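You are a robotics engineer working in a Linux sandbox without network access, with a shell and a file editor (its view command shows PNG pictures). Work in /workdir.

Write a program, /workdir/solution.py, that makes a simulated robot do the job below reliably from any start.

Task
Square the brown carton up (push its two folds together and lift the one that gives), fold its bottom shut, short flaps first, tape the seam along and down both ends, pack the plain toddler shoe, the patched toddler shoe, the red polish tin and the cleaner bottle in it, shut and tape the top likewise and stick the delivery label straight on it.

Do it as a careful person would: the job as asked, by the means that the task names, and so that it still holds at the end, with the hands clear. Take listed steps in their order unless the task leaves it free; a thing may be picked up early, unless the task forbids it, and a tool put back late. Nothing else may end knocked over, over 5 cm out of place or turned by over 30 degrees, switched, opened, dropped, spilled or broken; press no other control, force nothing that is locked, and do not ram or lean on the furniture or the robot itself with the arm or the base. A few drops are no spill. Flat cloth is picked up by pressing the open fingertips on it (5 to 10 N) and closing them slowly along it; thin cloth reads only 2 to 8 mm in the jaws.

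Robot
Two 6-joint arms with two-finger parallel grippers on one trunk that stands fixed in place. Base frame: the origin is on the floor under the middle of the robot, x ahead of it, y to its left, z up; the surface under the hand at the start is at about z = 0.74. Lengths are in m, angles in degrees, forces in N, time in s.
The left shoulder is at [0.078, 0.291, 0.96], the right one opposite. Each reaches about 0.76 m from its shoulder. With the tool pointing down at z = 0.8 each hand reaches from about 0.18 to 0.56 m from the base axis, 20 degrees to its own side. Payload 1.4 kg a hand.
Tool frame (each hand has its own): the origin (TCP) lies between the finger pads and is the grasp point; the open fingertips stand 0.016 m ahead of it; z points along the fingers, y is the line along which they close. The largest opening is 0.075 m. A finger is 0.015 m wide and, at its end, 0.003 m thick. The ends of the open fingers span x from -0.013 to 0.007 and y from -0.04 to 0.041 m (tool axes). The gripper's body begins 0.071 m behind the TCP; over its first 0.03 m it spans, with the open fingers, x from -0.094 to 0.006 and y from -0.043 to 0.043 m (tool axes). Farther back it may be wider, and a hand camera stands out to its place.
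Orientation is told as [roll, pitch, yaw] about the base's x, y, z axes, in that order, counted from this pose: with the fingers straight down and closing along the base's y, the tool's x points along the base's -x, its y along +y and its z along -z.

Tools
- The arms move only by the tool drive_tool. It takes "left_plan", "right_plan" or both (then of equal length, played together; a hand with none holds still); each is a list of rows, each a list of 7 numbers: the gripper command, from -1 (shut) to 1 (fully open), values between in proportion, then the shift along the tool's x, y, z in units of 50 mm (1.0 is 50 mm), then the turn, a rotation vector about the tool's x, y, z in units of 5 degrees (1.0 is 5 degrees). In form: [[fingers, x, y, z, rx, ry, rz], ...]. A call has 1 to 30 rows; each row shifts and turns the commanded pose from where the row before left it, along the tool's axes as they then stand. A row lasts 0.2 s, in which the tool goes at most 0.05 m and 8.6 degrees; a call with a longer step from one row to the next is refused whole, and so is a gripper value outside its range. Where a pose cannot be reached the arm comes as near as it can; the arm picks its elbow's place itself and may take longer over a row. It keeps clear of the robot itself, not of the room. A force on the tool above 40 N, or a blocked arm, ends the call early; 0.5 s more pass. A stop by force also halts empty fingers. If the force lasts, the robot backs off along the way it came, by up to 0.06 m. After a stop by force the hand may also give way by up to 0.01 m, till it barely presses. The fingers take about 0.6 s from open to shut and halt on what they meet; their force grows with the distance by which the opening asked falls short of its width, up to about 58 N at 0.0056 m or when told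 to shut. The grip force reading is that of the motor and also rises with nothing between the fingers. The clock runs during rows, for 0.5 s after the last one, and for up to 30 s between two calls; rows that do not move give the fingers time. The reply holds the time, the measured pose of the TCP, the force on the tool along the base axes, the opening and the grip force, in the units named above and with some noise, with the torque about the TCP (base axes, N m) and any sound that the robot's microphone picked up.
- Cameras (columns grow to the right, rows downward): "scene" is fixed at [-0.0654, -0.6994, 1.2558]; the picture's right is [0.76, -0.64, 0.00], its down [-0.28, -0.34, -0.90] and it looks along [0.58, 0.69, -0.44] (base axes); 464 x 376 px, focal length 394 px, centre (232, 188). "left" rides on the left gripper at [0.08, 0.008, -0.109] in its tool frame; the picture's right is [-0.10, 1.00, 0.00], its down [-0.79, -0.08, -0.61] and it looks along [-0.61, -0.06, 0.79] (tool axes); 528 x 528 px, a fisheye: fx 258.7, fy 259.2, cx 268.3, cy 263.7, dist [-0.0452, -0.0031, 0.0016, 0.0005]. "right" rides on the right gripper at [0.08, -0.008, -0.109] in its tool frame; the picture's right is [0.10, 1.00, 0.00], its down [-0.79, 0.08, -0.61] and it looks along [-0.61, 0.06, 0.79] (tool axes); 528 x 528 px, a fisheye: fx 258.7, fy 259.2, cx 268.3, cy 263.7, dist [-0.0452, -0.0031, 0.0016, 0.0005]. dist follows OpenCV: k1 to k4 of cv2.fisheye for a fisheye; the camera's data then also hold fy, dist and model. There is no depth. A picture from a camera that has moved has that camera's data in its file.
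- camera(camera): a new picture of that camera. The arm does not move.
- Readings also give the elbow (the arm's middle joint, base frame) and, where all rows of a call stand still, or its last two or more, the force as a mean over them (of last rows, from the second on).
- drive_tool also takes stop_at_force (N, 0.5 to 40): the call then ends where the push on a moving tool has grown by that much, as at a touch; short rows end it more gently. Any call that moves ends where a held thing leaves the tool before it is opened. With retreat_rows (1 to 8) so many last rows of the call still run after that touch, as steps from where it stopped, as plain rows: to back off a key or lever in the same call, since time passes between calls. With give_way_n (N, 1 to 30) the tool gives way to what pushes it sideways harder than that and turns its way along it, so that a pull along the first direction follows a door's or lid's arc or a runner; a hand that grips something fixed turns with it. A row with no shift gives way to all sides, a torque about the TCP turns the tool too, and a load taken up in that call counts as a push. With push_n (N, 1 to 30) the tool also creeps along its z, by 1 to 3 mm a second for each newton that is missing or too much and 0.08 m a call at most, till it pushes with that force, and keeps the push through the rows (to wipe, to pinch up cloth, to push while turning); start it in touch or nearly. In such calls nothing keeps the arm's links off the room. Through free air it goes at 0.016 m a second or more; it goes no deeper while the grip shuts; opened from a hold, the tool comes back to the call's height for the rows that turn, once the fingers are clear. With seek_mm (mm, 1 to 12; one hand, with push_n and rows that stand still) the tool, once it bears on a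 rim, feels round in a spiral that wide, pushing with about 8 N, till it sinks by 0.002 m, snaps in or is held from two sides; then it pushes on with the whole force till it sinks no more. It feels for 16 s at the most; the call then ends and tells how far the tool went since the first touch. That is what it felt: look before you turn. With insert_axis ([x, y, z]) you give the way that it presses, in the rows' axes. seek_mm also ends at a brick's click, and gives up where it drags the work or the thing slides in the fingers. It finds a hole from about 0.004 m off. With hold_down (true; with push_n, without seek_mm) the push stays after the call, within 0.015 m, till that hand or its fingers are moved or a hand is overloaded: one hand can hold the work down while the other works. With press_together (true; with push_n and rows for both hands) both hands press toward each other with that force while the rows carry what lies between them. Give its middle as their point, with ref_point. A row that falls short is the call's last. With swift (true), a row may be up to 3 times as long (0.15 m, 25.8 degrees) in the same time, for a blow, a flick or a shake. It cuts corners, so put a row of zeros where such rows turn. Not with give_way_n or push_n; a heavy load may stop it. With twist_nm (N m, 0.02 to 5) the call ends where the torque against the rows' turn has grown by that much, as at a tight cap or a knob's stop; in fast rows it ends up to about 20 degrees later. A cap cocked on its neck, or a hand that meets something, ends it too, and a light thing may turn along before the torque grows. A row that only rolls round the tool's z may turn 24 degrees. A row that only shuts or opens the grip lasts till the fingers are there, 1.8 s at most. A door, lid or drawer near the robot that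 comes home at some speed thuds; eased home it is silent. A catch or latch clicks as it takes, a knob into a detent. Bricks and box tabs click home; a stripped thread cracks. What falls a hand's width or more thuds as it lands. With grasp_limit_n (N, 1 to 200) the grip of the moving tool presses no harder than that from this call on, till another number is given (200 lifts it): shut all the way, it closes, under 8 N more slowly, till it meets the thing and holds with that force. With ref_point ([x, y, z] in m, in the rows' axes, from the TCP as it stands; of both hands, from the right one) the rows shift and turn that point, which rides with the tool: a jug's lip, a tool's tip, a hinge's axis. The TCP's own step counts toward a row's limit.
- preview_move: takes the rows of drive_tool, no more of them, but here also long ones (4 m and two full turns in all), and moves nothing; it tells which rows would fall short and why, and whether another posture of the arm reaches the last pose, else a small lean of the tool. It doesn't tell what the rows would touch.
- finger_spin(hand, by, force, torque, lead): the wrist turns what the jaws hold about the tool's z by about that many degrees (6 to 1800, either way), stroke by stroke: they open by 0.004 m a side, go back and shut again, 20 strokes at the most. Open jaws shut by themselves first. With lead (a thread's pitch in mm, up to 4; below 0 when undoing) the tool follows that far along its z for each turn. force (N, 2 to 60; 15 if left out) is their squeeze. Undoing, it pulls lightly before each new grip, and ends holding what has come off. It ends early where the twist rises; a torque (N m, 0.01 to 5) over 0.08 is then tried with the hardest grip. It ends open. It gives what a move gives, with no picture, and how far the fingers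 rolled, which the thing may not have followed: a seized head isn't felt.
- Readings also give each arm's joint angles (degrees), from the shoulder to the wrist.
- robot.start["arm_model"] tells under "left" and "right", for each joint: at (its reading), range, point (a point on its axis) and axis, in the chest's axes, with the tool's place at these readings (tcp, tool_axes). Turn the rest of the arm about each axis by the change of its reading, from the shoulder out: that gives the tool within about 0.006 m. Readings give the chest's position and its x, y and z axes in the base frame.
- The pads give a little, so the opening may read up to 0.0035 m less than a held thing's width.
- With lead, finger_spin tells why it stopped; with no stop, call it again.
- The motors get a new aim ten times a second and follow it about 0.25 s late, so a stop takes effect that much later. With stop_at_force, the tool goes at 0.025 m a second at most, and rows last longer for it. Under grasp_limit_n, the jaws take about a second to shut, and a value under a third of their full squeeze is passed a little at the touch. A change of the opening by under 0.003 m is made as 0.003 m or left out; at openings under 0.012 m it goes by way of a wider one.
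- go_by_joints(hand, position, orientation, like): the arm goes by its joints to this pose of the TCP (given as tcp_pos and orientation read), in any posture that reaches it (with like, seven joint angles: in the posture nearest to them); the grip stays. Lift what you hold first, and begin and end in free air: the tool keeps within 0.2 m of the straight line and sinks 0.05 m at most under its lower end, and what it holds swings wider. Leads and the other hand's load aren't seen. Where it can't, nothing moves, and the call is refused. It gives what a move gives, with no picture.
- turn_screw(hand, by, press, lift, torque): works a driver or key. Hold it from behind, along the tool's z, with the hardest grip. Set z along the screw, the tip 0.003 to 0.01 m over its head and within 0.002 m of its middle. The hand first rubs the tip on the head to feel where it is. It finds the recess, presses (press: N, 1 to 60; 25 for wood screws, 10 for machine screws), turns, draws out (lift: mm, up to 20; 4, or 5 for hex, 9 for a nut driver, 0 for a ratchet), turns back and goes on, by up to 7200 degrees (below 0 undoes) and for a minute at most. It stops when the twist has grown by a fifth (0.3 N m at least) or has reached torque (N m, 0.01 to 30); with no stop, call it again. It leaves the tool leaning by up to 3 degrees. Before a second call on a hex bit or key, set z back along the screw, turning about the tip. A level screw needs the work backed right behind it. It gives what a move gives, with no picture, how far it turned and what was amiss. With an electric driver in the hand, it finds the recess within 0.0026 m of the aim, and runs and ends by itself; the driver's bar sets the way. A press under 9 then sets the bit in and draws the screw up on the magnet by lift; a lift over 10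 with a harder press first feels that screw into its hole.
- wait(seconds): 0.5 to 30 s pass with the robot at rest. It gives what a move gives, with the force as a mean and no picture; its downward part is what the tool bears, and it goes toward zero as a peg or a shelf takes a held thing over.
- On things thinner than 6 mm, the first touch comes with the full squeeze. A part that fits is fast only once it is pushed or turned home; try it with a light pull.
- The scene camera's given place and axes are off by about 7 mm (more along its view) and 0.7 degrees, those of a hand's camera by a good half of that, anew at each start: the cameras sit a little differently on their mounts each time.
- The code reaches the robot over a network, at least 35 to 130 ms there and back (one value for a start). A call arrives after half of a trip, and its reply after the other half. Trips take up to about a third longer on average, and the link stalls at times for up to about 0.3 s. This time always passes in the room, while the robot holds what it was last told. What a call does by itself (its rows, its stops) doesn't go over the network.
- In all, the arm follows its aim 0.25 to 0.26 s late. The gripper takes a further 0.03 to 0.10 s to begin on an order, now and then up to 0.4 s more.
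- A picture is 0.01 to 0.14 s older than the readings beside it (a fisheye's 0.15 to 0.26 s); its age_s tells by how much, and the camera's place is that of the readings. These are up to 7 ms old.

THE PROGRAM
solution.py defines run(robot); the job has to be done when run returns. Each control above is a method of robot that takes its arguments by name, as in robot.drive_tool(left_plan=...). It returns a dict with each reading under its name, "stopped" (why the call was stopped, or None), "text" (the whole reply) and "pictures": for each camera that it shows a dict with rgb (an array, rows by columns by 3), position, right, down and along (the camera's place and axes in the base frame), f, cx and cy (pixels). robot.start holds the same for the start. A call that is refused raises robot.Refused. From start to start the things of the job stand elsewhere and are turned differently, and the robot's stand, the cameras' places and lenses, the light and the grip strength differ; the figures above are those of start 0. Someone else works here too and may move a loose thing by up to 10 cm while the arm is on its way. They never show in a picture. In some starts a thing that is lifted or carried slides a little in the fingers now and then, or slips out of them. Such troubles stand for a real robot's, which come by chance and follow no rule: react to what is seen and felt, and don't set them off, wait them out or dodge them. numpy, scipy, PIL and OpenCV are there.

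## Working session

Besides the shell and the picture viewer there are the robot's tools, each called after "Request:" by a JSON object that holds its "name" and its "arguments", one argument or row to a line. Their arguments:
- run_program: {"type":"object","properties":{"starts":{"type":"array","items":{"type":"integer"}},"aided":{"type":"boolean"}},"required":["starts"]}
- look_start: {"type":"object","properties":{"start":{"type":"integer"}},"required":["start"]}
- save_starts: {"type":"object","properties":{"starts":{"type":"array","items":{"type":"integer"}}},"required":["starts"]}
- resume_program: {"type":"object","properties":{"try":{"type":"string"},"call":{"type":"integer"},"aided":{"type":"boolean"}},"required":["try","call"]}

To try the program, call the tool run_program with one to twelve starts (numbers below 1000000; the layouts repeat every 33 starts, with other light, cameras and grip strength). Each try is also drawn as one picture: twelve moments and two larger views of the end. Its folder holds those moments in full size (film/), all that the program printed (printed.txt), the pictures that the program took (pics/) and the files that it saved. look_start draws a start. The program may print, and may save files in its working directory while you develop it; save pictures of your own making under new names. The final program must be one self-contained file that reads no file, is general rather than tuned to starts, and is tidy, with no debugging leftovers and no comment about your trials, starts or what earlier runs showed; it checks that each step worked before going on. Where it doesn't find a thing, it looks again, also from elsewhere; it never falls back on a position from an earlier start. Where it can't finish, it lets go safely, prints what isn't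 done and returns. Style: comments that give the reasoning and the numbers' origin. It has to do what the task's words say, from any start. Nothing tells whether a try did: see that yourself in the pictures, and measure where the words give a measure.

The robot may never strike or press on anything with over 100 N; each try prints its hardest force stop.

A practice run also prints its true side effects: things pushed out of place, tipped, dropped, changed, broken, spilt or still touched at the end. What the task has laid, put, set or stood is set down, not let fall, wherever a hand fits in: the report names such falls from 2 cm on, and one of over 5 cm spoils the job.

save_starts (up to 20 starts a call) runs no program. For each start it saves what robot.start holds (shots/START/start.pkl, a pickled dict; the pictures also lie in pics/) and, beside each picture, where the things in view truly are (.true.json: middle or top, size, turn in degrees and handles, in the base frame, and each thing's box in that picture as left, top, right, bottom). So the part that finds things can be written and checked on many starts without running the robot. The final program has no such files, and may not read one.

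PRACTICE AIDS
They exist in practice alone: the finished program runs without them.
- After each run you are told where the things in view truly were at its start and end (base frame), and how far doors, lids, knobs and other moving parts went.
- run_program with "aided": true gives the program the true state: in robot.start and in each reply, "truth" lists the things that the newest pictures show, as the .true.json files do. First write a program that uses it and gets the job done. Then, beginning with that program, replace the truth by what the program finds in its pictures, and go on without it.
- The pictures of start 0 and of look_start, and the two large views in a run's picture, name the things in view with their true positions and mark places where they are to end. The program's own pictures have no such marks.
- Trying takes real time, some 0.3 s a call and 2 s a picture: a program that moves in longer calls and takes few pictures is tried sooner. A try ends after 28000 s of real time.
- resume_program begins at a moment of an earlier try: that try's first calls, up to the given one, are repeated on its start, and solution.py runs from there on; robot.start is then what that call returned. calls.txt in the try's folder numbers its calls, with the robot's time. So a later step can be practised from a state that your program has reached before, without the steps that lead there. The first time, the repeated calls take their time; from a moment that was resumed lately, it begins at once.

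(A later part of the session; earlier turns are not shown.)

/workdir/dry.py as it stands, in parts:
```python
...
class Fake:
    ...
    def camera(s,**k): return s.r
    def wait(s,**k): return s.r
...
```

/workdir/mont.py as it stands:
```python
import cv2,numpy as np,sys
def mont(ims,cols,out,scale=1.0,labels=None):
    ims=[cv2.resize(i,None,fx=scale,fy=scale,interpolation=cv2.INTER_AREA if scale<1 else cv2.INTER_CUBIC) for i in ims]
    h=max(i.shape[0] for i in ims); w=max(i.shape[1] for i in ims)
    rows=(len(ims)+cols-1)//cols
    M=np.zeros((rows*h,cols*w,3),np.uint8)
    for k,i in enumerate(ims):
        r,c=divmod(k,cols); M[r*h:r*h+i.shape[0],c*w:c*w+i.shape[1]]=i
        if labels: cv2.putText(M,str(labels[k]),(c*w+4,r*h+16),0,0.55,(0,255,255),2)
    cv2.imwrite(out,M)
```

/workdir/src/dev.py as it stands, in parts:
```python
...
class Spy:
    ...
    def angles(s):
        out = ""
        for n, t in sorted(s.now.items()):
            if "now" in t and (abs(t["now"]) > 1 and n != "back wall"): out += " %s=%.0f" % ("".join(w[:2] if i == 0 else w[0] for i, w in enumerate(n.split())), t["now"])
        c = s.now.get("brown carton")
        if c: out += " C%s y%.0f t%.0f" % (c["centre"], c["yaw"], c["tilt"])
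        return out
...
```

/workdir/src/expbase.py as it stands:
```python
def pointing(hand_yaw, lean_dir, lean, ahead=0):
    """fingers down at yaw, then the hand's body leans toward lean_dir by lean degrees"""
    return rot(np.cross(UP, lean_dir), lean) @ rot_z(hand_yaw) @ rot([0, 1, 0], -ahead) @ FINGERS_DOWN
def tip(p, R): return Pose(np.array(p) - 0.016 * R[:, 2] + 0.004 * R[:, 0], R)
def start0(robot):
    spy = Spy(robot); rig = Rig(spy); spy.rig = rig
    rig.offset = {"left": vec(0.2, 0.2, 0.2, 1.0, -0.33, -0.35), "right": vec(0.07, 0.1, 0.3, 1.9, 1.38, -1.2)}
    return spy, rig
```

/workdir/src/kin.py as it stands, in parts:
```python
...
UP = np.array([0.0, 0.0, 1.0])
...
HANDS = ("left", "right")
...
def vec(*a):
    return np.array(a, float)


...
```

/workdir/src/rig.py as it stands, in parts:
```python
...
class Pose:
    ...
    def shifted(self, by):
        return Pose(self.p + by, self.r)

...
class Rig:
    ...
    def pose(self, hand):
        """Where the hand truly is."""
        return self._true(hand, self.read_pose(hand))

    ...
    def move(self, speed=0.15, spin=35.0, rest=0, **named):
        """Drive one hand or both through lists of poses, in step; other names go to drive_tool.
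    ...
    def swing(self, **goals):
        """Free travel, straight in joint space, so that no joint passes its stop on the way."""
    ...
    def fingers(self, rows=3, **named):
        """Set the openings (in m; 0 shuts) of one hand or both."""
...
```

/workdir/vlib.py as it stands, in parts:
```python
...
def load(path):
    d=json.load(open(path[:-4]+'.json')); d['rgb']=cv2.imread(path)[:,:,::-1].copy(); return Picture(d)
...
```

```bash
cd /workdir; cat src/kin.py src/cam.py; cat show.py dry.py build.sh; ls runs/011_start0 runs/011_start0/pics
```

```text
import math
import numpy as np
import cv2
from scipy import ndimage, optimize
from scipy.spatial.transform import Rotation

UP = np.array([0.0, 0.0, 1.0])
TABLE_Z = 0.74
HANDS = ("left", "right")
SIDE = {"left": 1.0, "right": -1.0}
FINGERS_DOWN = np.diag([-1.0, 1.0, -1.0])  # the tool's axes at orientation [0, 0, 0]


def vec(*a):
    return np.array(a, float)


def unit(v):
    return np.asarray(v, float) / np.linalg.norm(v)


def rot(axis, deg):
    return Rotation.from_rotvec(unit(axis) * math.radians(deg)).as_matrix()


def rot_z(deg):
    return rot(UP, deg)


def wrap(deg):
    return (deg + 180.0) % 360.0 - 180.0


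def heading(v):
    return math.degrees(math.atan2(v[1], v[0]))


def turn_between(r0, r1):
    """Rotation vector in degrees, in r0's axes, that takes r0 to r1."""
    return np.degrees(Rotation.from_matrix(r0.T @ r1).as_rotvec())


def from_rpy(rpy):
    return Rotation.from_euler("xyz", rpy, degrees=True).as_matrix() @ FINGERS_DOWN


def to_rpy(r):
    return Rotation.from_matrix(r @ FINGERS_DOWN).as_euler("xyz", degrees=True)


def tool_axes(z, x):
    """Tool axes with the fingers along z and the camera's side (tool x) as near to x as may be."""
    z = unit(z)
    x = unit(np.asarray(x, float) - np.dot(x, z) * z)
    return np.column_stack([x, np.cross(z, x), z])


# Link lengths and joint ranges, read off robot.start["arm_model"].
SHOULDER_Z, SHOULDER_R, UPPER_ARM = 0.96, 0.02, 0.264
FOREARM = (0.245, 0.06)
WRIST_LINK, HAND_LENGTH, TCP_OFFSET = 0.074, 0.1663, 0.044
JOINT_LO = vec(-148, -88, 2, -88, 2, -118)
JOINT_HI = vec(173, 118, 175, 88, 178, 118)


def arm_base(hand):
    return vec(0.06, 0.3 * SIDE[hand], SHOULDER_Z)


def arm_frames(hand, q):
    """Points along the arm (shoulder, elbow, wrist pitch, wrist, TCP) and the tool's axes."""
    s, y = SIDE[hand], vec(0, 1, 0)
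    r = rot_z(-s * q[0])
    shoulder = arm_base(hand) + r @ vec(SHOULDER_R, 0, 0)
    r = r @ rot(y, q[1])
    elbow = shoulder + r @ vec(0, 0, UPPER_ARM)
    r = r @ rot(y, q[2] - 90)
    pitch = elbow + r @ vec(FOREARM[0], 0, FOREARM[1])
    r = r @ rot(y, q[3])
    wrist = pitch + r @ vec(WRIST_LINK, 0, 0)
    r = r @ rot_z(s * (q[4] - 90)) @ rot(vec(1, 0, 0), -s * q[5])
    tcp = wrist + r @ vec(HAND_LENGTH, 0, -TCP_OFFSET)
    return [shoulder, elbow, pitch, wrist, tcp], r @ np.array([[0, 0, 1.0], [0, 1, 0], [-1, 0, 0]])


def joints_for(hand, p, r):
    """Joint angles for a tool pose (elbow up, reaching forward), or None beyond the arm's length."""
    s = SIDE[hand]
    w = p - HAND_LENGTH * r[:, 2] - TCP_OFFSET * r[:, 0] - arm_base(hand)
    yaw = math.atan2(w[1], w[0])
    c, n = math.cos(yaw), math.sin(yaw)
    local = np.array([[c, n, 0], [-n, c, 0], [0, 0, 1.0]]) @ r
    z = local[:, 2]
    pitch = math.atan2(-z[2], z[0])
    if pitch < -math.pi / 2:
        pitch += 2 * math.pi
    swing = math.asin(max(-1.0, min(1.0, z[1])))
    out = math.hypot(w[0], w[1]) - SHOULDER_R - WRIST_LINK * math.cos(pitch)
    high = w[2] + WRIST_LINK * math.sin(pitch)
    span, fore = math.hypot(out, high), math.hypot(*FOREARM)
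    bend = (span ** 2 - UPPER_ARM ** 2 - fore ** 2) / (2 * UPPER_ARM * fore)
    if abs(bend) >= 1:
        return None
    bend = math.acos(bend)
    q2 = math.atan2(out, high) - math.atan2(fore * math.sin(bend), UPPER_ARM + fore * math.cos(bend))
    q3 = bend + math.atan2(FOREARM[1], FOREARM[0])
    q4 = (pitch - q2 - q3 + 1.5 * math.pi) % (2 * math.pi) - math.pi
    below = vec(-math.sin(pitch), 0, -math.cos(pitch))
    roll = math.atan2(np.dot(np.cross(below, local[:, 0]), z), np.dot(below, local[:, 0]))
    return np.degrees([-s * yaw, q2, q3, q4, math.pi / 2 + s * swing, -s * roll])


def joint_margin(hand, p, r):
    """Degrees left to the nearest joint stop at a tool pose; below 0 where it is out of reach."""
    q = joints_for(hand, p, r)
    if q is None:
        return -90.0
    # The elbow is straight at 14 degrees, which is a stop of its own.
    return float(min(np.min(q - JOINT_LO), np.min(JOINT_HI - q), (q[2] - 20) / 2))


class Picture:
    """A picture with its camera's lens and pose: maps between pixels and places."""

    def __init__(self, data):
        self.rgb = np.asarray(data["rgb"])
        self.p = np.array(data["position"], float)
        u, _, vt = np.linalg.svd(np.column_stack([data["right"], data["down"], data["along"]]))
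        self.r = u @ vt
        self.f = vec(data["f"], data.get("fy", data["f"]))
        self.c = vec(data["cx"], data["cy"]) - 0.5
        self.k = np.array(data["dist"], float) if data.get("model") == "fisheye" else None

    def _bend(self, t):
        return t * (1 + sum(k * t ** (2 * i + 2) for i, k in enumerate(self.k)))

    def pixels(self, points):
        q = (np.asarray(points, float) - self.p) @ self.r
        if self.k is None:
            return q[..., :2] / np.maximum(q[..., 2:], 1e-6) * self.f + self.c
        out = np.maximum(np.linalg.norm(q[..., :2], axis=-1, keepdims=True), 1e-12)
        return q[..., :2] / out * self._bend(np.minimum(np.arctan2(out, q[..., 2:]), 1.6)) * self.f + self.c

    def rays(self, pixels):
        q = (np.asarray(pixels, float) - self.c) / self.f
        if self.k is None:
            d = np.concatenate([q, np.ones_like(q[..., :1])], axis=-1)
            return d / np.linalg.norm(d, axis=-1, keepdims=True) @ self.r.T
        out = np.maximum(np.linalg.norm(q, axis=-1, keepdims=True), 1e-12)
        grid = np.linspace(0, 1.6, 400)
        t = np.interp(out, self._bend(grid), grid)
        return np.concatenate([q / out * np.sin(t), np.cos(t)], axis=-1) @ self.r.T

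    def on_level(self, pixels, z):
        d = self.rays(pixels)
        return self.p + d * (z - self.p[2]) / np.minimum(d[..., 2:], -1e-3)
import sys,glob,os
from mont import *
# show.py run [pattern|indices...] 
run=sorted(glob.glob('runs/*'+sys.argv[1]+'*'))[-1] if sys.argv[1]!='-' else max(glob.glob('runs/*'),key=os.path.getmtime)
fs=[f for f in sorted(glob.glob(run+'/pics/*.png')) if not os.path.basename(f).startswith('000')]
a=sys.argv[2:]
cols=int(a[0]) if a else 4; sc=float(a[1]) if len(a)>1 else 0.8
if len(a)>2:
    if a[2] in('scene','left','right'): fs=[f for f in fs if a[2] in f]; a=a[1:]
    if len(a)>2: fs=eval('fs['+a[2]+']') if ':' in a[2] else [fs[int(i)] for i in a[2].split(',')]
print(run,len(fs))
mont([cv2.imread(f) for f in fs],cols,'v/m1.png',sc,[os.path.basename(f)[:-4] for f in fs])
# dry-run against an ideal kinematic robot (checks reach and row limits only)
import pickle,sys,os,numpy as np,copy
src=open('/workdir/solution.py').read()
start=pickle.load(open('/workdir/shots/0/start.pkl','rb'))
if len(sys.argv)>1: start.update(pickle.load(open(sys.argv[1],'rb'))['reply'])
os.makedirs('/tmp/dry',exist_ok=True); os.chdir('/tmp/dry')
ns={}; exec(compile(src,'/workdir/solution.py','exec'),ns); K=type('K',(),{k:staticmethod(v) if callable(v) and not isinstance(v,type) else v for k,v in ns.items() if not k.startswith('__')})
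class Fake:
    class Refused(Exception): pass
    def __init__(s): s.start=start; s.r=dict(start); s.r['text']=''; s.P={h:K.Pose(start[h+'_tcp_pos'],K.from_rpy(start[h+'_orientation'])) for h in K.HANDS}; s.n=0
    def camera(s,**k): return s.r
    def wait(s,**k): return s.r
    def drive_tool(s,**k):
        s.r=dict(s.r); s.n+=1
        for h in K.HANDS:
            for row in k.get(h+'_plan',[]):
                row=np.array(row); assert np.linalg.norm(row[1:4])<=1 and np.linalg.norm(row[4:])<=8.6/5,row
                s.P[h]=s.P[h]@K.Pose(row[1:4]*0.05,K.Rotation.from_rotvec(np.radians(row[4:]*5)).as_matrix()); s.r[h+'_opening']=(row[0]+1)*0.0375
            s.r[h+'_tcp_pos']=s.P[h].p; s.r[h+'_orientation']=K.to_rpy(s.P[h].r); s.r[h+'_joint angles']=np.insert(K.joints_for(h,s.P[h].p,s.P[h].r),2,0)
        return s.r
f=Fake(); ns['run'](f); print('dry ok',f.n)
#!/bin/bash
cd /workdir; cat src/kin.py src/cam.py src/rig.py src/dev.py "$@" > solution.py; python3 -m py_compile solution.py
runs/011_start0:
calls.txt
film
film.png
log.txt
pics
printed.txt
solution.py

runs/011_start0/pics:
000_left.json
000_left.png
000_right.json
000_right.png
000_scene.json
000_scene.png
006_left.json
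006_left.png
007_right.json
007_right.png
015_scene.json
015_scene.png
016_left.json
016_left.png
017_right.json
017_right.png
021_scene.json
021_scene.png
025_scene.json
025_scene.png
028_scene.json
028_scene.png
031_scene.json
031_scene.png
032_right.json
032_right.png
033_left.json
033_left.png
```

```bash
cd /workdir; cat runs/011_start0/log.txt; python3 show.py - 4 0.9
```

```text
#1 t2 L[0.295, 0.16, 1.003] F[-1, 0, 0] o0 e[0, 0, 0] R[0.26, -0.085, 1.004] F[-1, 0, -1] o0 e[0, 0, 0]  lew=2 riw=2
#2 t4 L[0.486, 0.009, 0.842] F[1, -1, 1] o0 e[0, 2, 4] R[0.452, -0.444, 0.876] F[-6, 4, -1] o0 e[-1, 2, 0]  lew=2 riw=2
#3 t6 L[0.484, -0.006, 0.78] F[0, 1, 1] o0 e[-1, -1, 3] R[0.455, -0.439, 0.778] F[1, 0, 2] o0 e[1, -1, 2]  lew=2 riw=2
#4 t7 L[0.484, -0.005, 0.76] F[-1, 1, 6] o0 e[-1, 0, 5] R[0.453, -0.438, 0.762] F[-2, 2, 2] o0 e[-1, 0, 1]  lew=2 riw=2
#5 cam left  lew=2 riw=2 C[0.475, -0.133, 0.742] y-95 t0
#6 cam right  lew=2 riw=2 C[0.475, -0.133, 0.742] y-95 t0
#7 t8 L[0.484, -0.005, 0.76] F[0, 1, 5] o0 e[-1, 0, 5] R[0.453, -0.426, 0.758] F[4, -3, -1] o0 e[-1, 0, -2]  lew=2 riw=2 C[0.475, -0.128, 0.742] y-95 t0
#8 t9 L[0.483, -0.007, 0.759] F[-5, 6, 6] o0 e[-1, 3, 5] R[0.454, -0.422, 0.758] F[5, -4, -1] o0 e[-1, -1, -2]  lew=2 riw=2 C[0.476, -0.124, 0.742] y-95 t0
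#9 t10 L[0.483, -0.008, 0.76] F[-6, 6, 6] o0 e[-1, 7, 5] R[0.454, -0.42, 0.758] F[3, -4, 1] o0 e[-1, -4, -2]  lew=2 riw=2 C[0.476, -0.123, 0.742] y-95 t0
#10 t11 L[0.483, -0.009, 0.759] F[-6, 9, 8] o0 e[-1, 11, 5] R[0.454, -0.419, 0.758] F[3, -5, 0] o0 e[-2, -8, -3]  lew=2 riw=2 C[0.476, -0.123, 0.742] y-95 t0
#11 t11 L[0.483, -0.01, 0.759] F[-4, 9, 8] o0 e[-1, 15, 4] R[0.455, -0.418, 0.758] F[2, -8, 2] o0 e[-2, -12, -2]  lew=2 riw=2 C[0.476, -0.123, 0.742] y-95 t0
#12 t12 L[0.482, -0.01, 0.759] F[-5, 11, 8] o0 e[0, 20, 4] R[0.454, -0.417, 0.758] F[0, -8, 3] o0 e[-2, -16, -3]  lew=2 riw=2 C[0.476, -0.123, 0.742] y-95 t0
#13 cam scene  lew=2 riw=2 C[0.476, -0.123, 0.742] y-95 t0
#14 cam left  lew=2 riw=2 C[0.476, -0.123, 0.742] y-95 t0
#15 cam right  lew=2 riw=2 C[0.476, -0.123, 0.742] y-95 t0
#16 t13 L[0.482, -0.01, 0.759] F[4, 2, 12] o0 e[0, 20, 5] R[0.458, -0.418, 0.76] F[2, -7, 0] o0 e[1, -20, -4]  lew=2 riw=2 C[0.477, -0.123, 0.742] y-94 t0
#17 t14 L[0.483, -0.009, 0.759] F[-4, 9, 10] o0 e[0, 20, 4] R[0.46, -0.418, 0.766] F[-4, -5, 0] o0 e[3, -20, -6]  lew=2 riw=2 C[0.478, -0.123, 0.744] y-94 t1
#18 t15 L[0.483, -0.009, 0.759] F[3, 2, 13] o0 e[0, 20, 4] R[0.461, -0.419, 0.773] F[-4, -4, 0] o0 e[4, -21, -7]  lew=2 riw=2 C[0.478, -0.123, 0.746] y-94 t2
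#19 cam scene  lew=2 riw=2 C[0.478, -0.123, 0.746] y-94 t2
#20 t16 L[0.483, -0.008, 0.759] F[1, 4, 11] o0 e[0, 18, 4] R[0.46, -0.419, 0.786] F[-5, -4, 2] o0 e[3, -20, -8]  lew=2 riw=2 C[0.478, -0.122, 0.75] y-94 t4
#21 t17 L[0.483, -0.007, 0.759] F[3, 4, 13] o0 e[0, 15, 4] R[0.46, -0.419, 0.797] F[-4, -4, 1] o0 e[4, -19, -10]  lew=2 riw=2 C[0.478, -0.122, 0.754] y-94 t6
#22 t18 L[0.483, -0.005, 0.759] F[1, 4, 12] o0 e[-1, 10, 4] R[0.46, -0.416, 0.82] F[-4, -5, 1] o0 e[3, -21, -13]  lew=2 riw=2 C[0.478, -0.121, 0.761] y-94 t9
#23 cam scene  lew=2 riw=2 C[0.478, -0.121, 0.761] y-94 t9
#24 t20 L[0.484, -0.002, 0.759] F[4, 3, 10] o0 e[-1, 4, 5] R[0.466, -0.406, 0.853] F[0, -14, 1] o0 e[8, -29, -16]  lew=2 riw=2 C[0.48, -0.118, 0.77] y-93 t13
#25 t22 L[0.484, -0.001, 0.758] F[-2, 6, 10] o0 e[-1, 4, 4] R[0.474, -0.394, 0.876] F[1, -24, 5] o0 e[14, -51, -20]  lew=2 riw=2 C[0.483, -0.116, 0.777] y-92 t17
#26 cam scene  lew=2 riw=2 C[0.483, -0.116, 0.777] y-92 t17
#27 t24 L[0.484, 0.002, 0.758] F[2, 7, 10] o0 e[-1, 5, 4] R[0.488, -0.382, 0.888] F[2, -33, 9] o0 e[25, -79, -26]  lew=2 riw=2 C[0.487, -0.113, 0.78] y-90 t19
#28 t26 L[0.484, 0.006, 0.756] F[0, 10, 13] o0 e[-1, 8, 4] R[0.467, -0.265, 0.917] F[0, -3, 0] o0 e[0, -6, -5]  lew=74 riw=74 C[0.479, -0.116, 0.761] y-94 t8
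#29 cam scene  lew=74 riw=74 C[0.479, -0.116, 0.761] y-94 t8
#30 cam right  lew=74 riw=74 C[0.479, -0.116, 0.761] y-94 t8
#31 cam left  lew=74 riw=74 C[0.479, -0.116, 0.761] y-94 t8
runs/011_start0 11
```

View /workdir/v/m1.png

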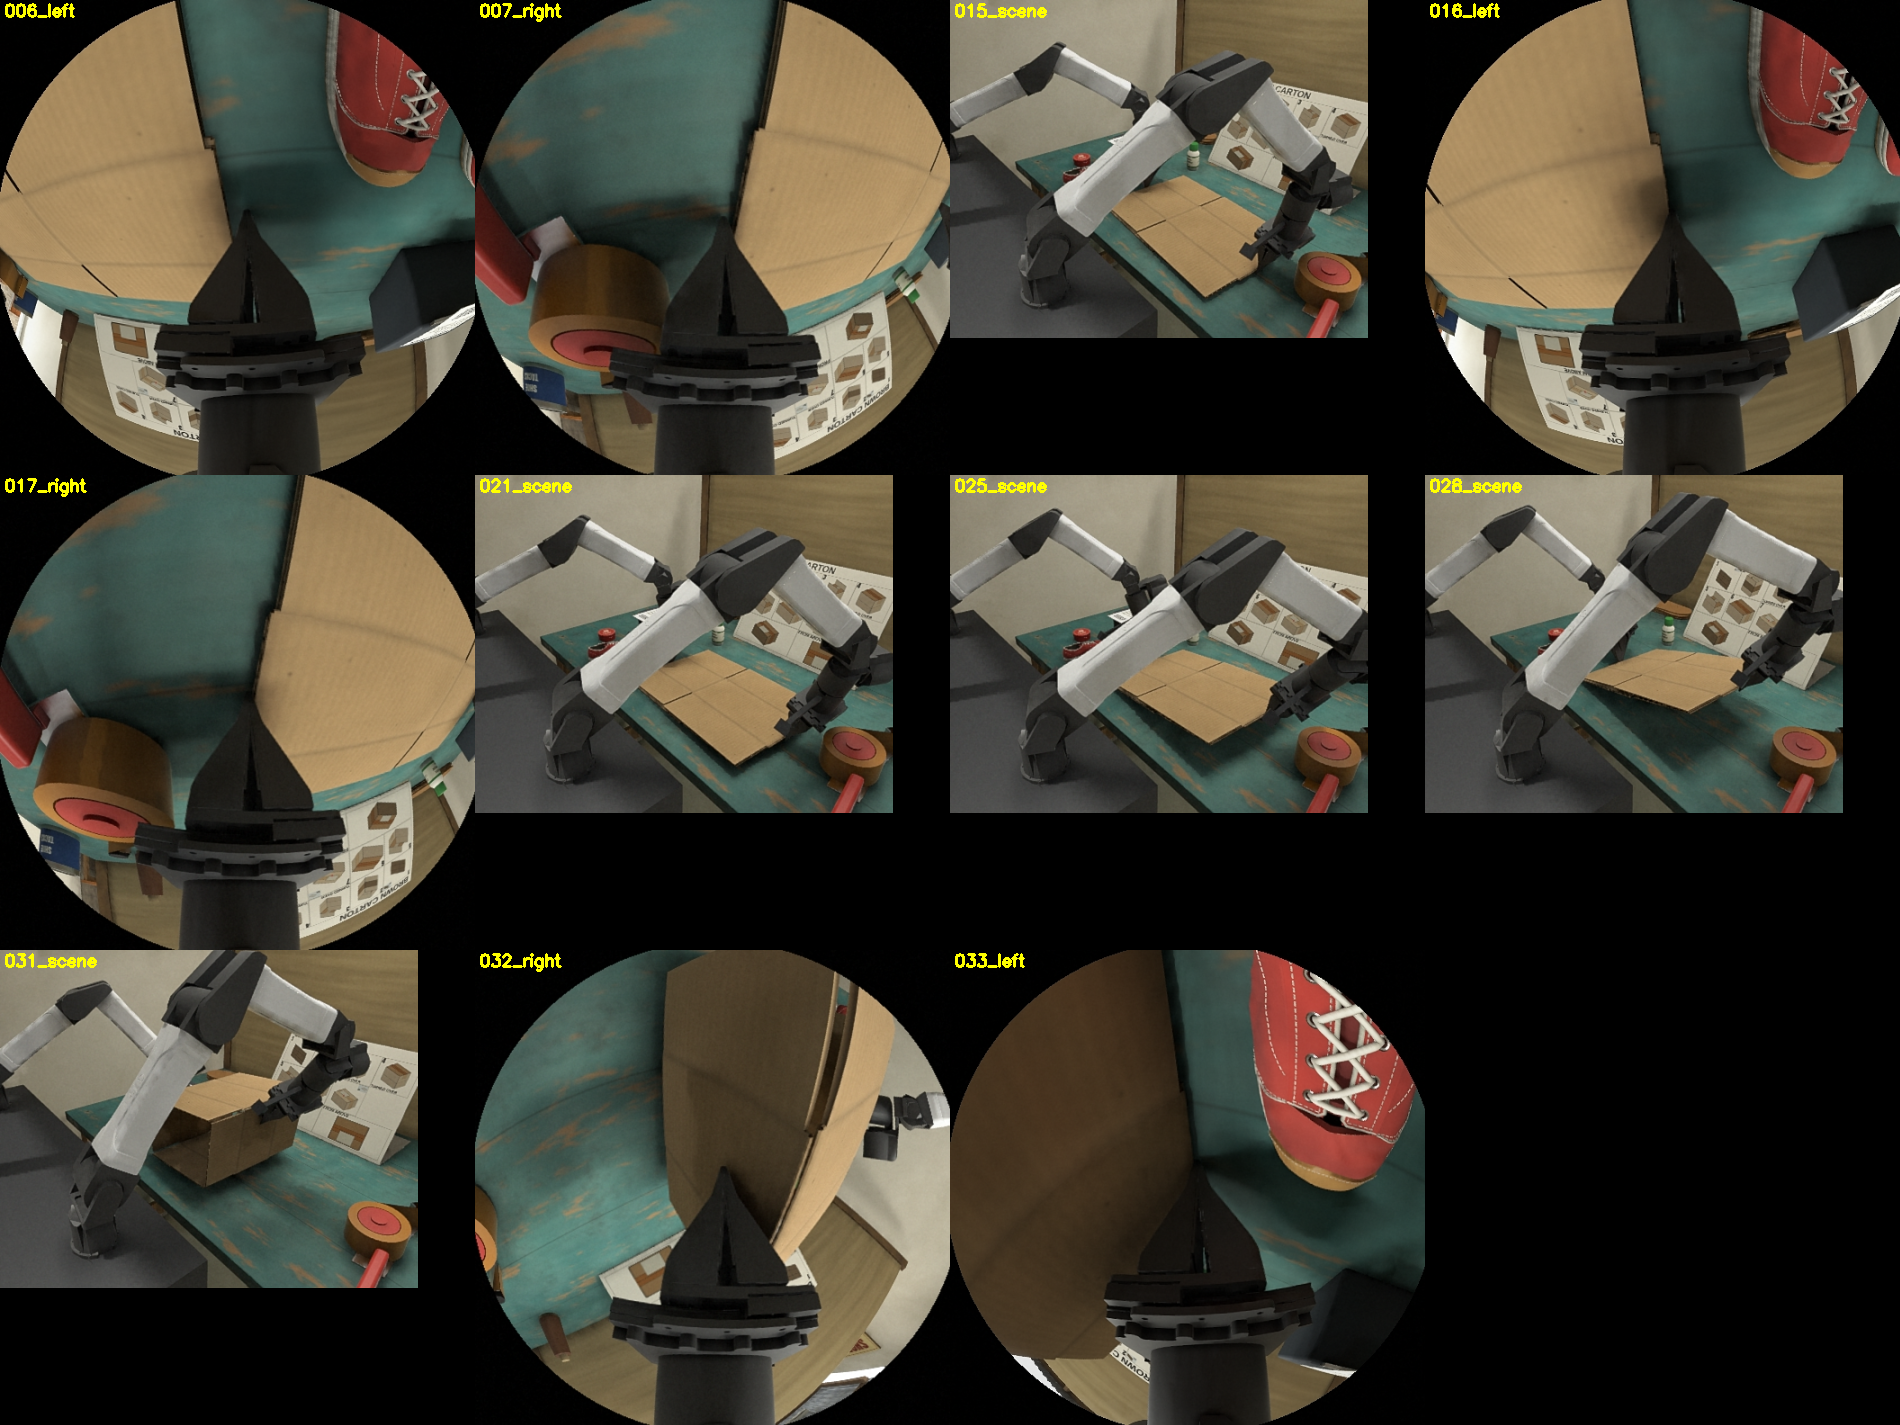

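View /workdir/runs/011_start0/film.png

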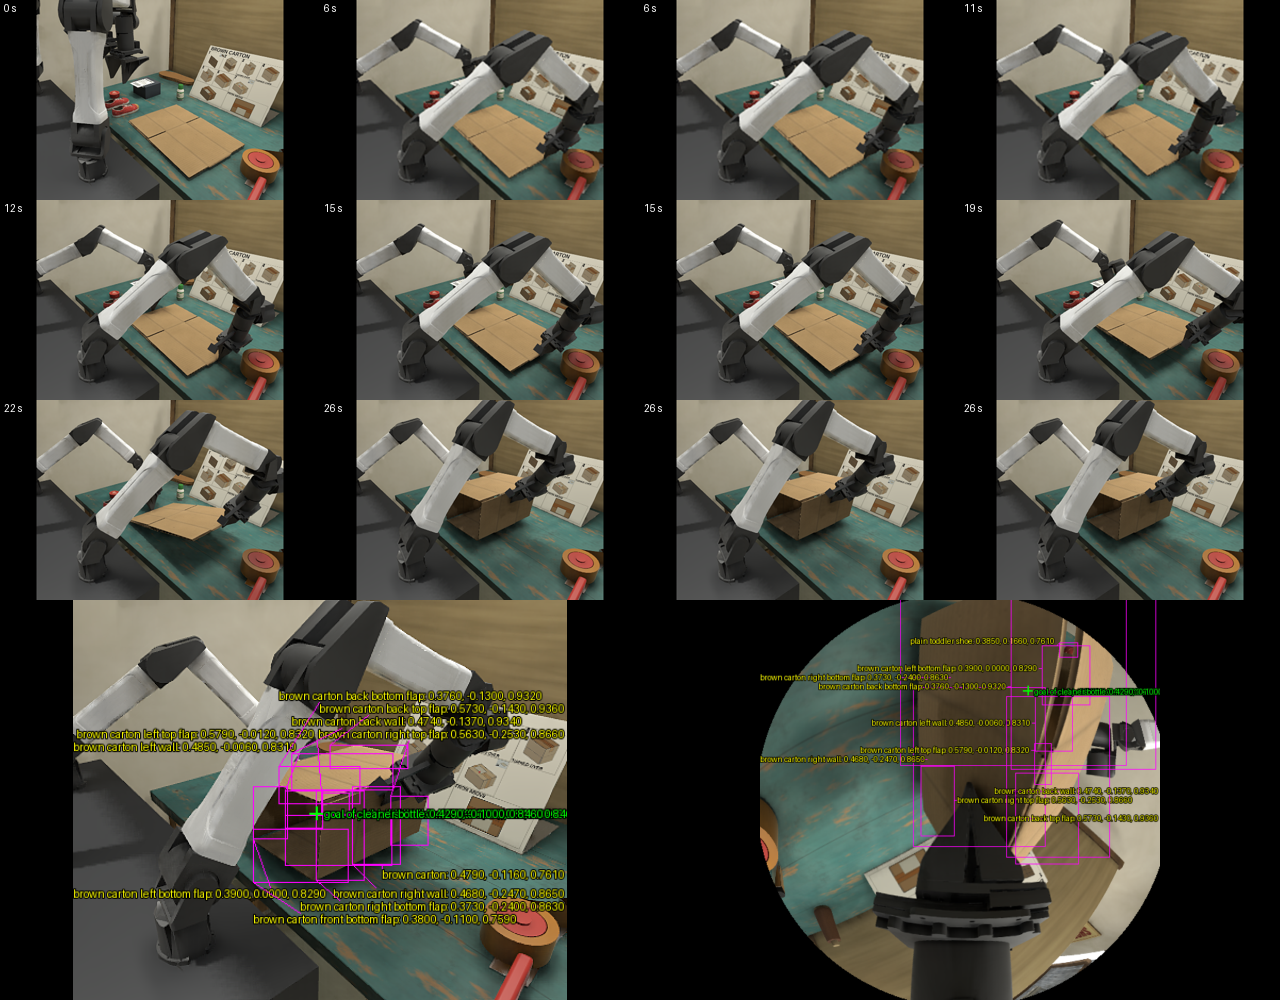

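```bash
cd /workdir; python3 - <<'E'
import json,glob
f=sorted(glob.glob('shots/0/pics/*scene.true.json'))[0]
d=json.load(open(f))
ts=d if isinstance(d,list) else d.get('things',d)
for t in ts:
    print({k:v for k,v in t.items() if k not in('box',)})
E
python3 - <<'E'
import cv2
a=cv2.imread('/workdir/runs/011_start0/pics/028_scene.png')
import glob
print(glob.glob('/workdir/runs/005_start0/pics/*.png'))
print(glob.glob('/workdir/v/*'))
E
```

```text
{'name': 'plain toddler shoe', 'centre': [0.385, 0.166, 0.761], 'size': [0.055, 0.144, 0.042], 'yaw': -88.0, 'tilt': 0, 'foot_top_z': [0.74, 0.782]}
{'name': 'brown carton inside', 'top': [0.426, -0.129, 0.828], 'size': [0.228, 0.158], 'yaw': -95.0}
{'name': 'patched toddler shoe', 'centre': [0.385, 0.074, 0.761], 'size': [0.055, 0.144, 0.042], 'yaw': -91.0, 'tilt': 0, 'foot_top_z': [0.74, 0.782]}
{'name': 'red polish tin', 'centre': [0.431, 0.267, 0.752], 'size': [0.058, 0.058, 0.024], 'yaw': 167.0, 'tilt': 0, 'foot_top_z': [0.74, 0.764]}
{'name': 'cleaner bottle', 'centre': [0.687, 0.007, 0.784], 'size': [0.038, 0.038, 0.089], 'yaw': 69.0, 'tilt': 0, 'foot_top_z': [0.74, 0.829]}
{'name': 'delivery label', 'centre': [0.565, 0.185, 0.815], 'size': [0.076, 0.114, 0.0], 'yaw': -90.0, 'tilt': 0, 'foot_top_z': [0.814, 0.816]}
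{'name': 'brown carton left bottom flap', 'centre': [0.384, -0.089, 0.749], 'handles': [[0.347, -0.113, 0.75]], 'moves': 'turns', 'axis': [-0.09, -0.99, 0.03], 'pivot': [0.427, -0.093, 0.749], 'now': 0.0, 'shut_open': [90.0, 0.0]}
{'name': 'brown carton front bottom flap', 'centre': [0.377, -0.124, 0.742], 'handles': [[0.346, -0.082, 0.742]], 'moves': 'turns', 'axis': [0.09, 1.0, 0.0], 'pivot': [0.42, -0.128, 0.742], 'now': 0.0, 'shut_open': [90.0, 0.0]}
{'name': 'brown carton left wall', 'centre': [0.479, -0.098, 0.749], 'moves': 'turns', 'axis': [-1.0, 0.09, 0.0], 'pivot': [0.471, -0.183, 0.75], 'now': 2.0, 'shut_open': [90.0, 0.0]}
{'name': 'brown carton back bottom flap', 'centre': [0.361, -0.293, 0.752], 'handles': [[0.323, -0.329, 0.752]], 'moves': 'turns', 'axis': [-0.09, -1.0, 0.0], 'pivot': [0.404, -0.297, 0.752], 'now': 0.0, 'shut_open': [90.0, 0.0]}
{'name': 'brown carton right bottom flap', 'centre': [0.362, -0.328, 0.745], 'handles': [[0.33, -0.298, 0.744]], 'moves': 'turns', 'axis': [0.09, 0.99, -0.03], 'pivot': [0.405, -0.332, 0.745], 'now': -0.0, 'shut_open': [90.0, 0.0]}
{'name': 'label feeder', 'centre': [0.591, 0.185, 0.777], 'size': [0.12, 0.118, 0.075], 'yaw': -90.0, 'tilt': 0, 'foot_top_z': [0.74, 0.815]}
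{'name': 'brown carton back wall', 'centre': [0.459, -0.302, 0.752], 'moves': 'turns', 'axis': [-1.0, 0.09, 0.0], 'pivot': [0.448, -0.422, 0.75], 'now': 178.0, 'shut_open': [90.0, 0.0]}
{'name': 'brown carton left top flap', 'centre': [0.573, -0.107, 0.749], 'handles': [[0.608, -0.11, 0.749]], 'moves': 'turns', 'axis': [0.09, 0.99, -0.03], 'pivot': [0.53, -0.103, 0.749], 'now': 0.0, 'shut_open': [90.0, 0.0]}
{'name': 'brown carton right wall', 'centre': [0.456, -0.337, 0.745], 'moves': 'turns', 'axis': [-1.0, 0.09, 0.0], 'pivot': [0.464, -0.253, 0.743], 'now': 2.0, 'shut_open': [90.0, 0.0]}
{'name': 'brown carton front top flap', 'centre': [0.574, -0.142, 0.742], 'handles': [[0.608, -0.146, 0.742]], 'moves': 'turns', 'axis': [-0.09, -1.0, 0.0], 'pivot': [0.531, -0.138, 0.742], 'now': 0.0, 'shut_open': [90.0, 0.0]}
['/workdir/runs/005_start0/pics/020_scene.png', '/workdir/runs/005_start0/pics/004_right.png', '/workdir/runs/005_start0/pics/000_scene.png', '/workdir/runs/005_start0/pics/042_right.png', '/workdir/runs/005_start0/pics/015_right.png', '/workdir/runs/005_start0/pics/000_left.png', '/workdir/runs/005_start0/pics/036_left.png', '/workdir/runs/005_start0/pics/027_scene.png', '/workdir/runs/005_start0/pics/029_left.png', '/workdir/runs/005_start0/pics/011_right.png', '/workdir/runs/005_start0/pics/000_right.png', '/workdir/runs/005_start0/pics/009_right.png', '/workdir/runs/005_start0/pics/033_left.png', '/workdir/runs/005_start0/pics/018_scene.png', '/workdir/runs/005_start0/pics/031_left.png', '/workdir/runs/005_start0/pics/022_scene.png', '/workdir/runs/005_start0/pics/006_right.png', '/workdir/runs/005_start0/pics/013_right.png', '/workdir/runs/005_start0/pics/017_right.png']
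['/workdir/v/M0.pkl', '/workdir/v/m2.png', '/workdir/v/M8.pkl', '/workdir/v/PR8.pkl', '/workdir/v/s0_right.png', '/workdir/v/m1.png', '/workdir/v/M11.pkl', '/workdir/v/s0_scene.png', '/workdir/v/PR0.pkl', '/workdir/v/PR11.pkl', '/workdir/v/s0_left.png']
```

```bash
cd /workdir; sed -i 's/" %s=%.0f" % (/" %s=%g" % (/' src/dev.py; cat > src/exp.py <<'E'
def run(robot):
    spy, rig = start0(robot)
    yaw = -95.0; e = vec(math.cos(math.radians(yaw)), math.sin(math.radians(yaw)), 0)  # left fold -> right fold
    mid = vec(0.475, -0.133, 0.74); A = mid - 0.12 * e; B = mid + 0.12 * e; C = B + 0.17 * e
    RL = pointing(-5, -e, 14, 15); RR = pointing(-5, e, 17, 5)
    rig.fingers(left=0, right=0)
    rig.swing(left=tip(A - 0.02 * e + 0.08 * UP, RL), right=tip(C + 0.02 * e + 0.12 * UP, RR))
    rig.move(left=tip(A - 0.008 * e + 0.02 * UP, RL), right=tip(C + 0.012 * e + 0.02 * UP, RR))
    zr = 0.0125
    rig.move(speed=0.03, left=tip(A - 0.008 * e - 0.003 * UP, RL), right=tip(C + 0.012 * e + zr * UP, RR))
    spy.camera(camera="left"); spy.camera(camera="right")
    for d in (0.0, 0.01, 0.02, 0.03, 0.04, 0.05, 0.06, 0.07, 0.08, 0.09):
        rig.move(speed=0.03, left=tip(A + (min(d, 0.03) - 0.008) * e - 0.003 * UP, RL), right=tip(C - d * e + (zr + 0.12 * d) * UP, RR))
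        if d == 0.01: spy.camera(camera="right")
        if spy.now["right wall"]["now"] > 20: break
    spy.camera(camera="scene"); spy.camera(camera="left"); spy.camera(camera="right")
E
./build.sh src/expbase.py src/exp.py; python3 - <<'E'
import re
s=open('/workdir/dry.py').read()
print('ok')
E
```

```text
ok
```

Request:
{"name": "run_program", "arguments": {
  "starts": [0],
  "aided": true
}}

```text
start 0: the program ran to its end; ended at 17 s after 20 calls; force stops 0; side effects: parcel back is still touched; parcel left is still touched; picture: runs/012_start0/film.png
truly, at the start (base frame, m): plain toddler shoe middle [0.385, 0.166, 0.761], turned -88.0 degrees; brown carton inside top [0.426, -0.129, 0.828], turned -95.0 degrees; patched toddler shoe middle [0.385, 0.074, 0.761], turned -91.0 degrees; red polish tin middle [0.431, 0.267, 0.752], turned 167.0 degrees; cleaner bottle middle [0.687, 0.007, 0.784], turned 69.0 degrees; delivery label middle [0.565, 0.185, 0.815], turned -90.0 degrees; brown carton left bottom flap middle [0.384, -0.089, 0.749], turned to 0.0 degrees (shut 90.0, open 0.0); brown carton front bottom flap middle [0.377, -0.124, 0.742], turned to 0.0 degrees (shut 90.0, open 0.0); brown carton left wall middle [0.479, -0.098, 0.749], turned to 2.0 degrees (shut 90.0, open 0.0); brown carton back bottom flap middle [0.361, -0.293, 0.752], turned to 0.0 degrees (shut 90.0, open 0.0); brown carton right bottom flap middle [0.362, -0.328, 0.745], turned to -0.0 degrees (shut 90.0, open 0.0); label feeder middle [0.591, 0.185, 0.777], turned -90.0 degrees; brown carton back wall middle [0.459, -0.302, 0.752], turned to 178.0 degrees (shut 90.0, open 0.0); brown carton left top flap middle [0.573, -0.107, 0.749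], turned to 0.0 degrees (shut 90.0, open 0.0); brown carton right wall middle [0.456, -0.337, 0.745], turned to 2.0 degrees (shut 90.0, open 0.0); brown carton front top flap middle [0.574, -0.142, 0.742], turned to 0.0 degrees (shut 90.0, open 0.0)
truly, at the end (base frame, m): brown carton middle [0.48, -0.121, 0.743], turned -93.0 degrees; plain toddler shoe middle [0.385, 0.166, 0.761], turned -88.0 degrees; brown carton inside top [0.431, -0.118, 0.83], turned -93.0 degrees; patched toddler shoe middle [0.385, 0.074, 0.761], turned -91.0 degrees; red polish tin middle [0.431, 0.267, 0.752], turned 167.0 degrees; cleaner bottle middle [0.687, 0.007, 0.784], turned 69.0 degrees; delivery label middle [0.565, 0.185, 0.815], turned -90.0 degrees; brown carton right wall middle [0.47, -0.326, 0.749], turned to 2.0 degrees (shut 90.0, open 0.0); brown carton left wall middle [0.482, -0.086, 0.75], turned to 2.1 degrees (shut 90.0, open 0.0); brown carton back wall middle [0.472, -0.291, 0.755], turned to 178.0 degrees (shut 90.0, open 0.0); red tape gun middle [0.469, -0.541, 0.769], turned 10.0 degrees; brown carton right top flap middle [0.565, -0.331, 0.749], turned to -0.0 degrees (shut 90.0, open 0.0); brown carton left bottom flap middle [0.387, -0.081, 0.75], turned to 0.0 degrees (shut 90.0, open 0.0); brown carton left top flap middle [0.577, -0.091, 0.75], turned to 0.0 degrees (shut 90.0, open 0.0); brown carton right bottom flap middle [0.375, -0.321, 0.749], turned to 0.0 degrees (shut 90.0, open 0.0); brown carton back top flap middle [0.571, -0.296, 0.755], turned to 0.0 degrees (shut 90.0, open 0.0)
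truly, parts that move: brown carton left bottom flap turns from 90 (shut) to 0 (open) degrees: 0 at the start, 0 to 0 on the way, 0 at the end; brown carton front bottom flap turns from 90 (shut) to 0 (open) degrees: 0 at the start, 0 to 0 on the way, 0 at the end; brown carton left wall turns from 90 (shut) to 0 (open) degrees: 2 at the start, 2 to 2.1 on the way, 2.1 at the end; brown carton back bottom flap turns from 90 (shut) to 0 (open) degrees: 0 at the start, 0 to 0 on the way, 0 at the end; brown carton right bottom flap turns from 90 (shut) to 0 (open) degrees: -0 at the start, -0 to -0 on the way, 0 at the end; brown carton back wall turns from 90 (shut) to 0 (open) degrees: 178 at the start, 178 to 178 on the way, 178 at the end; brown carton left top flap turns from 90 (shut) to 0 (open) degrees: 0 at the start, 0 to 0 on the way, 0 at the end; brown carton right wall turns from 90 (shut) to 0 (open) degrees: 2 at the start, 2 to 2 on the way, 2 at the end
```

```bash
cd /workdir; cat runs/012_start0/log.txt; python3 show.py - 3 1.0
```

```text
#1 t2 L[0.295, 0.16, 1.003] F[-1, 0, 0] o0 e[0, 0, 0] R[0.26, -0.085, 1.004] F[-1, 0, -1] o0 e[0, 0, 0]  lew=2 riw=2
#2 t4 L[0.486, 0.013, 0.842] F[-6, 3, 0] o0 e[0, 3, 4] R[0.452, -0.444, 0.876] F[-6, 4, -1] o0 e[-1, 2, 0]  lew=2 riw=2
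#3 t6 L[0.484, -0.003, 0.78] F[0, 1, 1] o0 e[-2, -1, 2] R[0.455, -0.439, 0.778] F[0, 0, 2] o0 e[1, -1, 2]  lew=2 riw=2
#4 t7 L[0.485, -0.003, 0.759] F[-7, 4, 5] o0 e[-1, 0, 5] R[0.454, -0.438, 0.77] F[0, -2, 2] o0 e[0, 0, 1]  lew=2 riw=2
#5 cam left  lew=2 riw=2 C[0.475, -0.133, 0.742] y-95 t0
#6 cam right  lew=2 riw=2 C[0.475, -0.133, 0.742] y-95 t0
#7 t8 L[0.485, -0.003, 0.759] F[-5, 4, 5] o0 e[-1, 0, 5] R[0.453, -0.426, 0.767] F[4, -2, -3] o0 e[-1, 0, -2]  lew=2 riw=2 C[0.475, -0.128, 0.742] y-95 t0
#8 t9 L[0.483, -0.006, 0.759] F[-4, 7, 8] o0 e[-1, 7, 5] R[0.455, -0.42, 0.766] F[4, -4, -1] o0 e[-1, -4, -4]  lew=2 riw=2 C[0.476, -0.122, 0.742] y-95 t0
#9 cam right  lew=2 riw=2 C[0.476, -0.122, 0.742] y-95 t0
#10 t10 L[0.483, -0.007, 0.759] F[-5, 9, 11] o0 e[-1, 15, 4] R[0.457, -0.418, 0.768] F[4, -7, -2] o0 e[0, -12, -4]  lew=2 riw=2 C[0.476, -0.122, 0.742] y-95 t0
#11 t11 L[0.482, -0.009, 0.758] F[-5, 13, 14] o0 e[0, 24, 4] R[0.457, -0.416, 0.767] F[4, -10, -1] o0 e[0, -21, -5]  lew=2 riw=2 C[0.477, -0.122, 0.742] y-95 t0
#12 t12 L[0.482, -0.009, 0.759] F[-4, 13, 13] o0 e[0, 24, 4] R[0.458, -0.414, 0.768] F[1, -12, -1] o0 e[0, -29, -6]  lew=2 riw=2 C[0.477, -0.122, 0.742] y-95 t0
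#13 t13 L[0.482, -0.009, 0.759] F[-4, 11, 15] o0 e[0, 24, 4] R[0.46, -0.413, 0.768] F[3, -16, -2] o0 e[1, -38, -7]  lew=2 riw=2 C[0.477, -0.122, 0.742] y-94 t0
#14 t14 L[0.482, -0.009, 0.759] F[-2, 11, 16] o0 e[0, 24, 4] R[0.462, -0.411, 0.769] F[0, -18, 0] o0 e[2, -46, -8]  lew=2 riw=2 C[0.478, -0.122, 0.742] y-94 t0
#15 t15 L[0.482, -0.008, 0.758] F[5, 8, 15] o0 e[0, 25, 4] R[0.465, -0.409, 0.77] F[-1, -20, -2] o0 e[4, -54, -8]  lew=2 riw=2 C[0.479, -0.122, 0.742] y-94 t0
#16 t16 L[0.482, -0.008, 0.758] F[2, 8, 16] o0 e[0, 25, 4] R[0.467, -0.407, 0.77] F[3, -24, -2] o0 e[5, -62, -9]  lew=2 riw=2 C[0.48, -0.122, 0.743] y-93 t0
#17 t17 L[0.482, -0.007, 0.758] F[3, 8, 15] o0 e[0, 25, 4] R[0.47, -0.404, 0.772] F[2, -26, -2] o0 e[7, -70, -8]  lew=2.1 riw=2 C[0.48, -0.121, 0.743] y-93 t1
#18 cam scene  lew=2.1 riw=2 C[0.48, -0.121, 0.743] y-93 t1
#19 cam left  lew=2.1 riw=2 C[0.48, -0.121, 0.743] y-93 t1
#20 cam right  lew=2.1 riw=2 C[0.48, -0.121, 0.743] y-93 t1
runs/012_start0 6
```

View /workdir/v/m1.png

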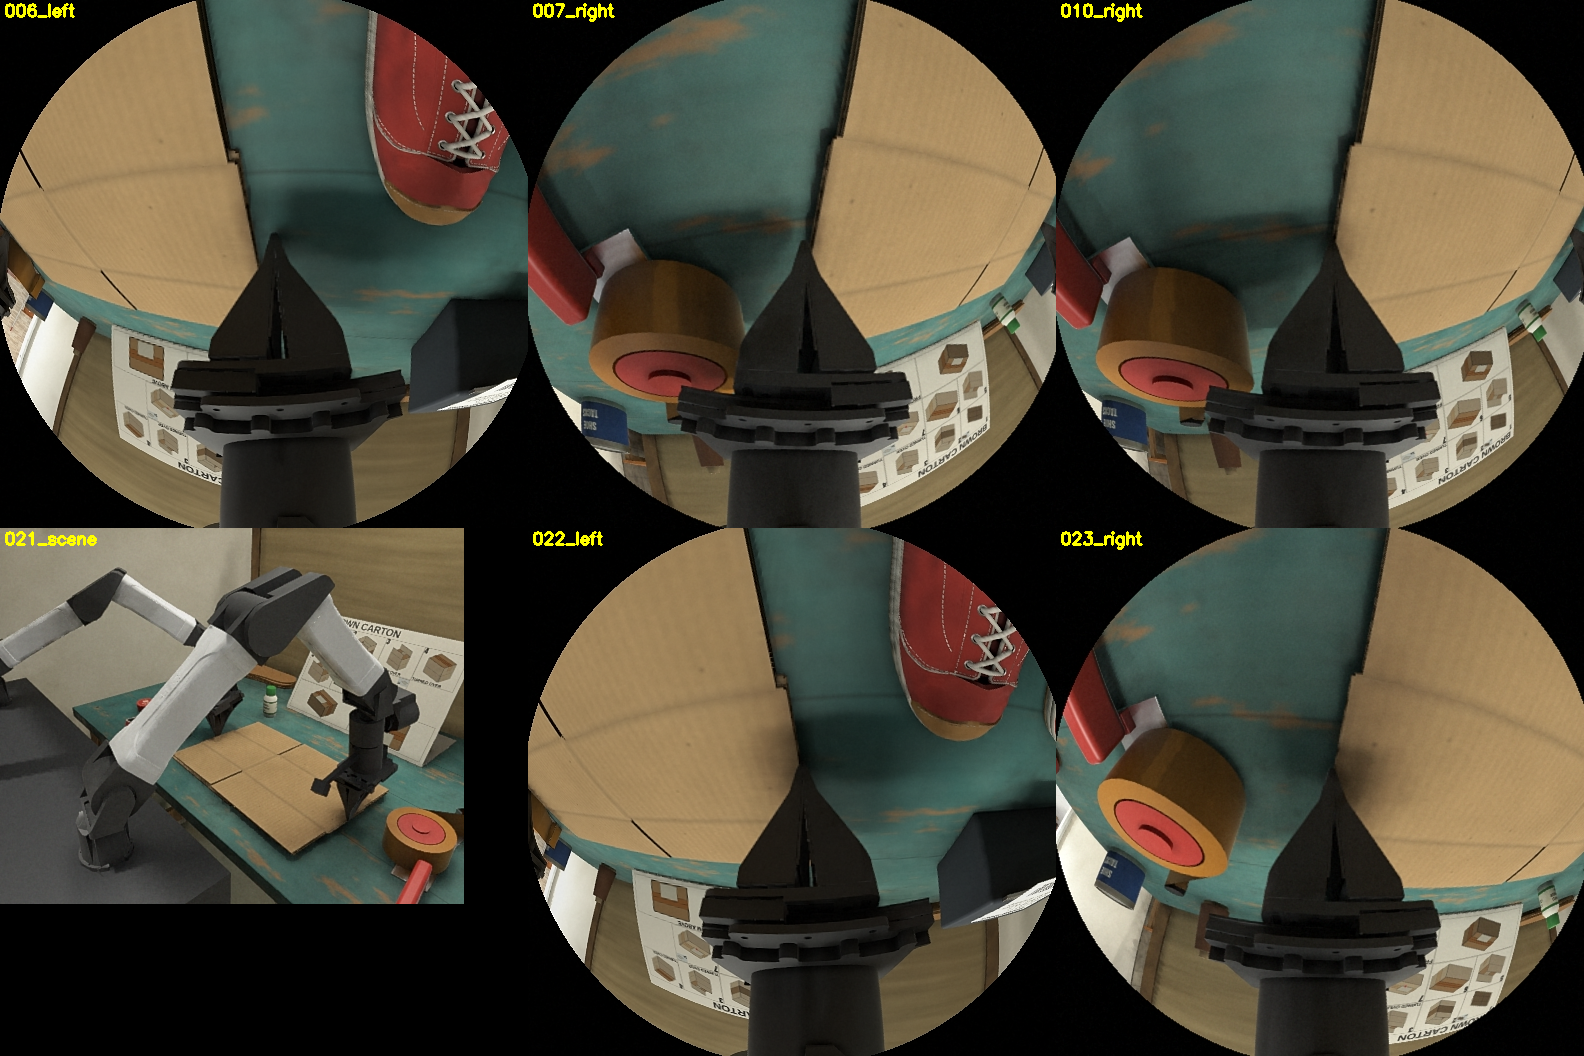

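```bash
cd /workdir; tail -5 runs/011_start0/calls.txt | cut -c1-200; cat > src/exp.py <<'E'
def run(robot):
    spy, rig = start0(robot)
    rig.grip = {h: -1.0 for h in HANDS}
    yaw = -94.0; e = vec(math.cos(math.radians(yaw)), math.sin(math.radians(yaw)), 0)  # left fold -> right fold
    R, L = rig.pose("right"), rig.pose("left")
    for d in (0.02, 0.05, 0.08, 0.12, 0.16):
        rig.move(speed=0.05, right=R.shifted(d * e))
    spy.camera(camera="scene")
    spy.wait(seconds=10)
    spy.camera(camera="scene")
E
./build.sh src/expbase.py src/exp.py
```

```text
27 23.7 s drive_tool
28 25.5 s drive_tool
29 25.5 s camera
30 25.6 s camera
31 25.6 s camera
```

Request:
{"name": "resume_program", "arguments": {
  "try": "011_start0",
  "call": 32,
  "aided": true
}}

```text
refused: call: 1 to 31 in that try
```

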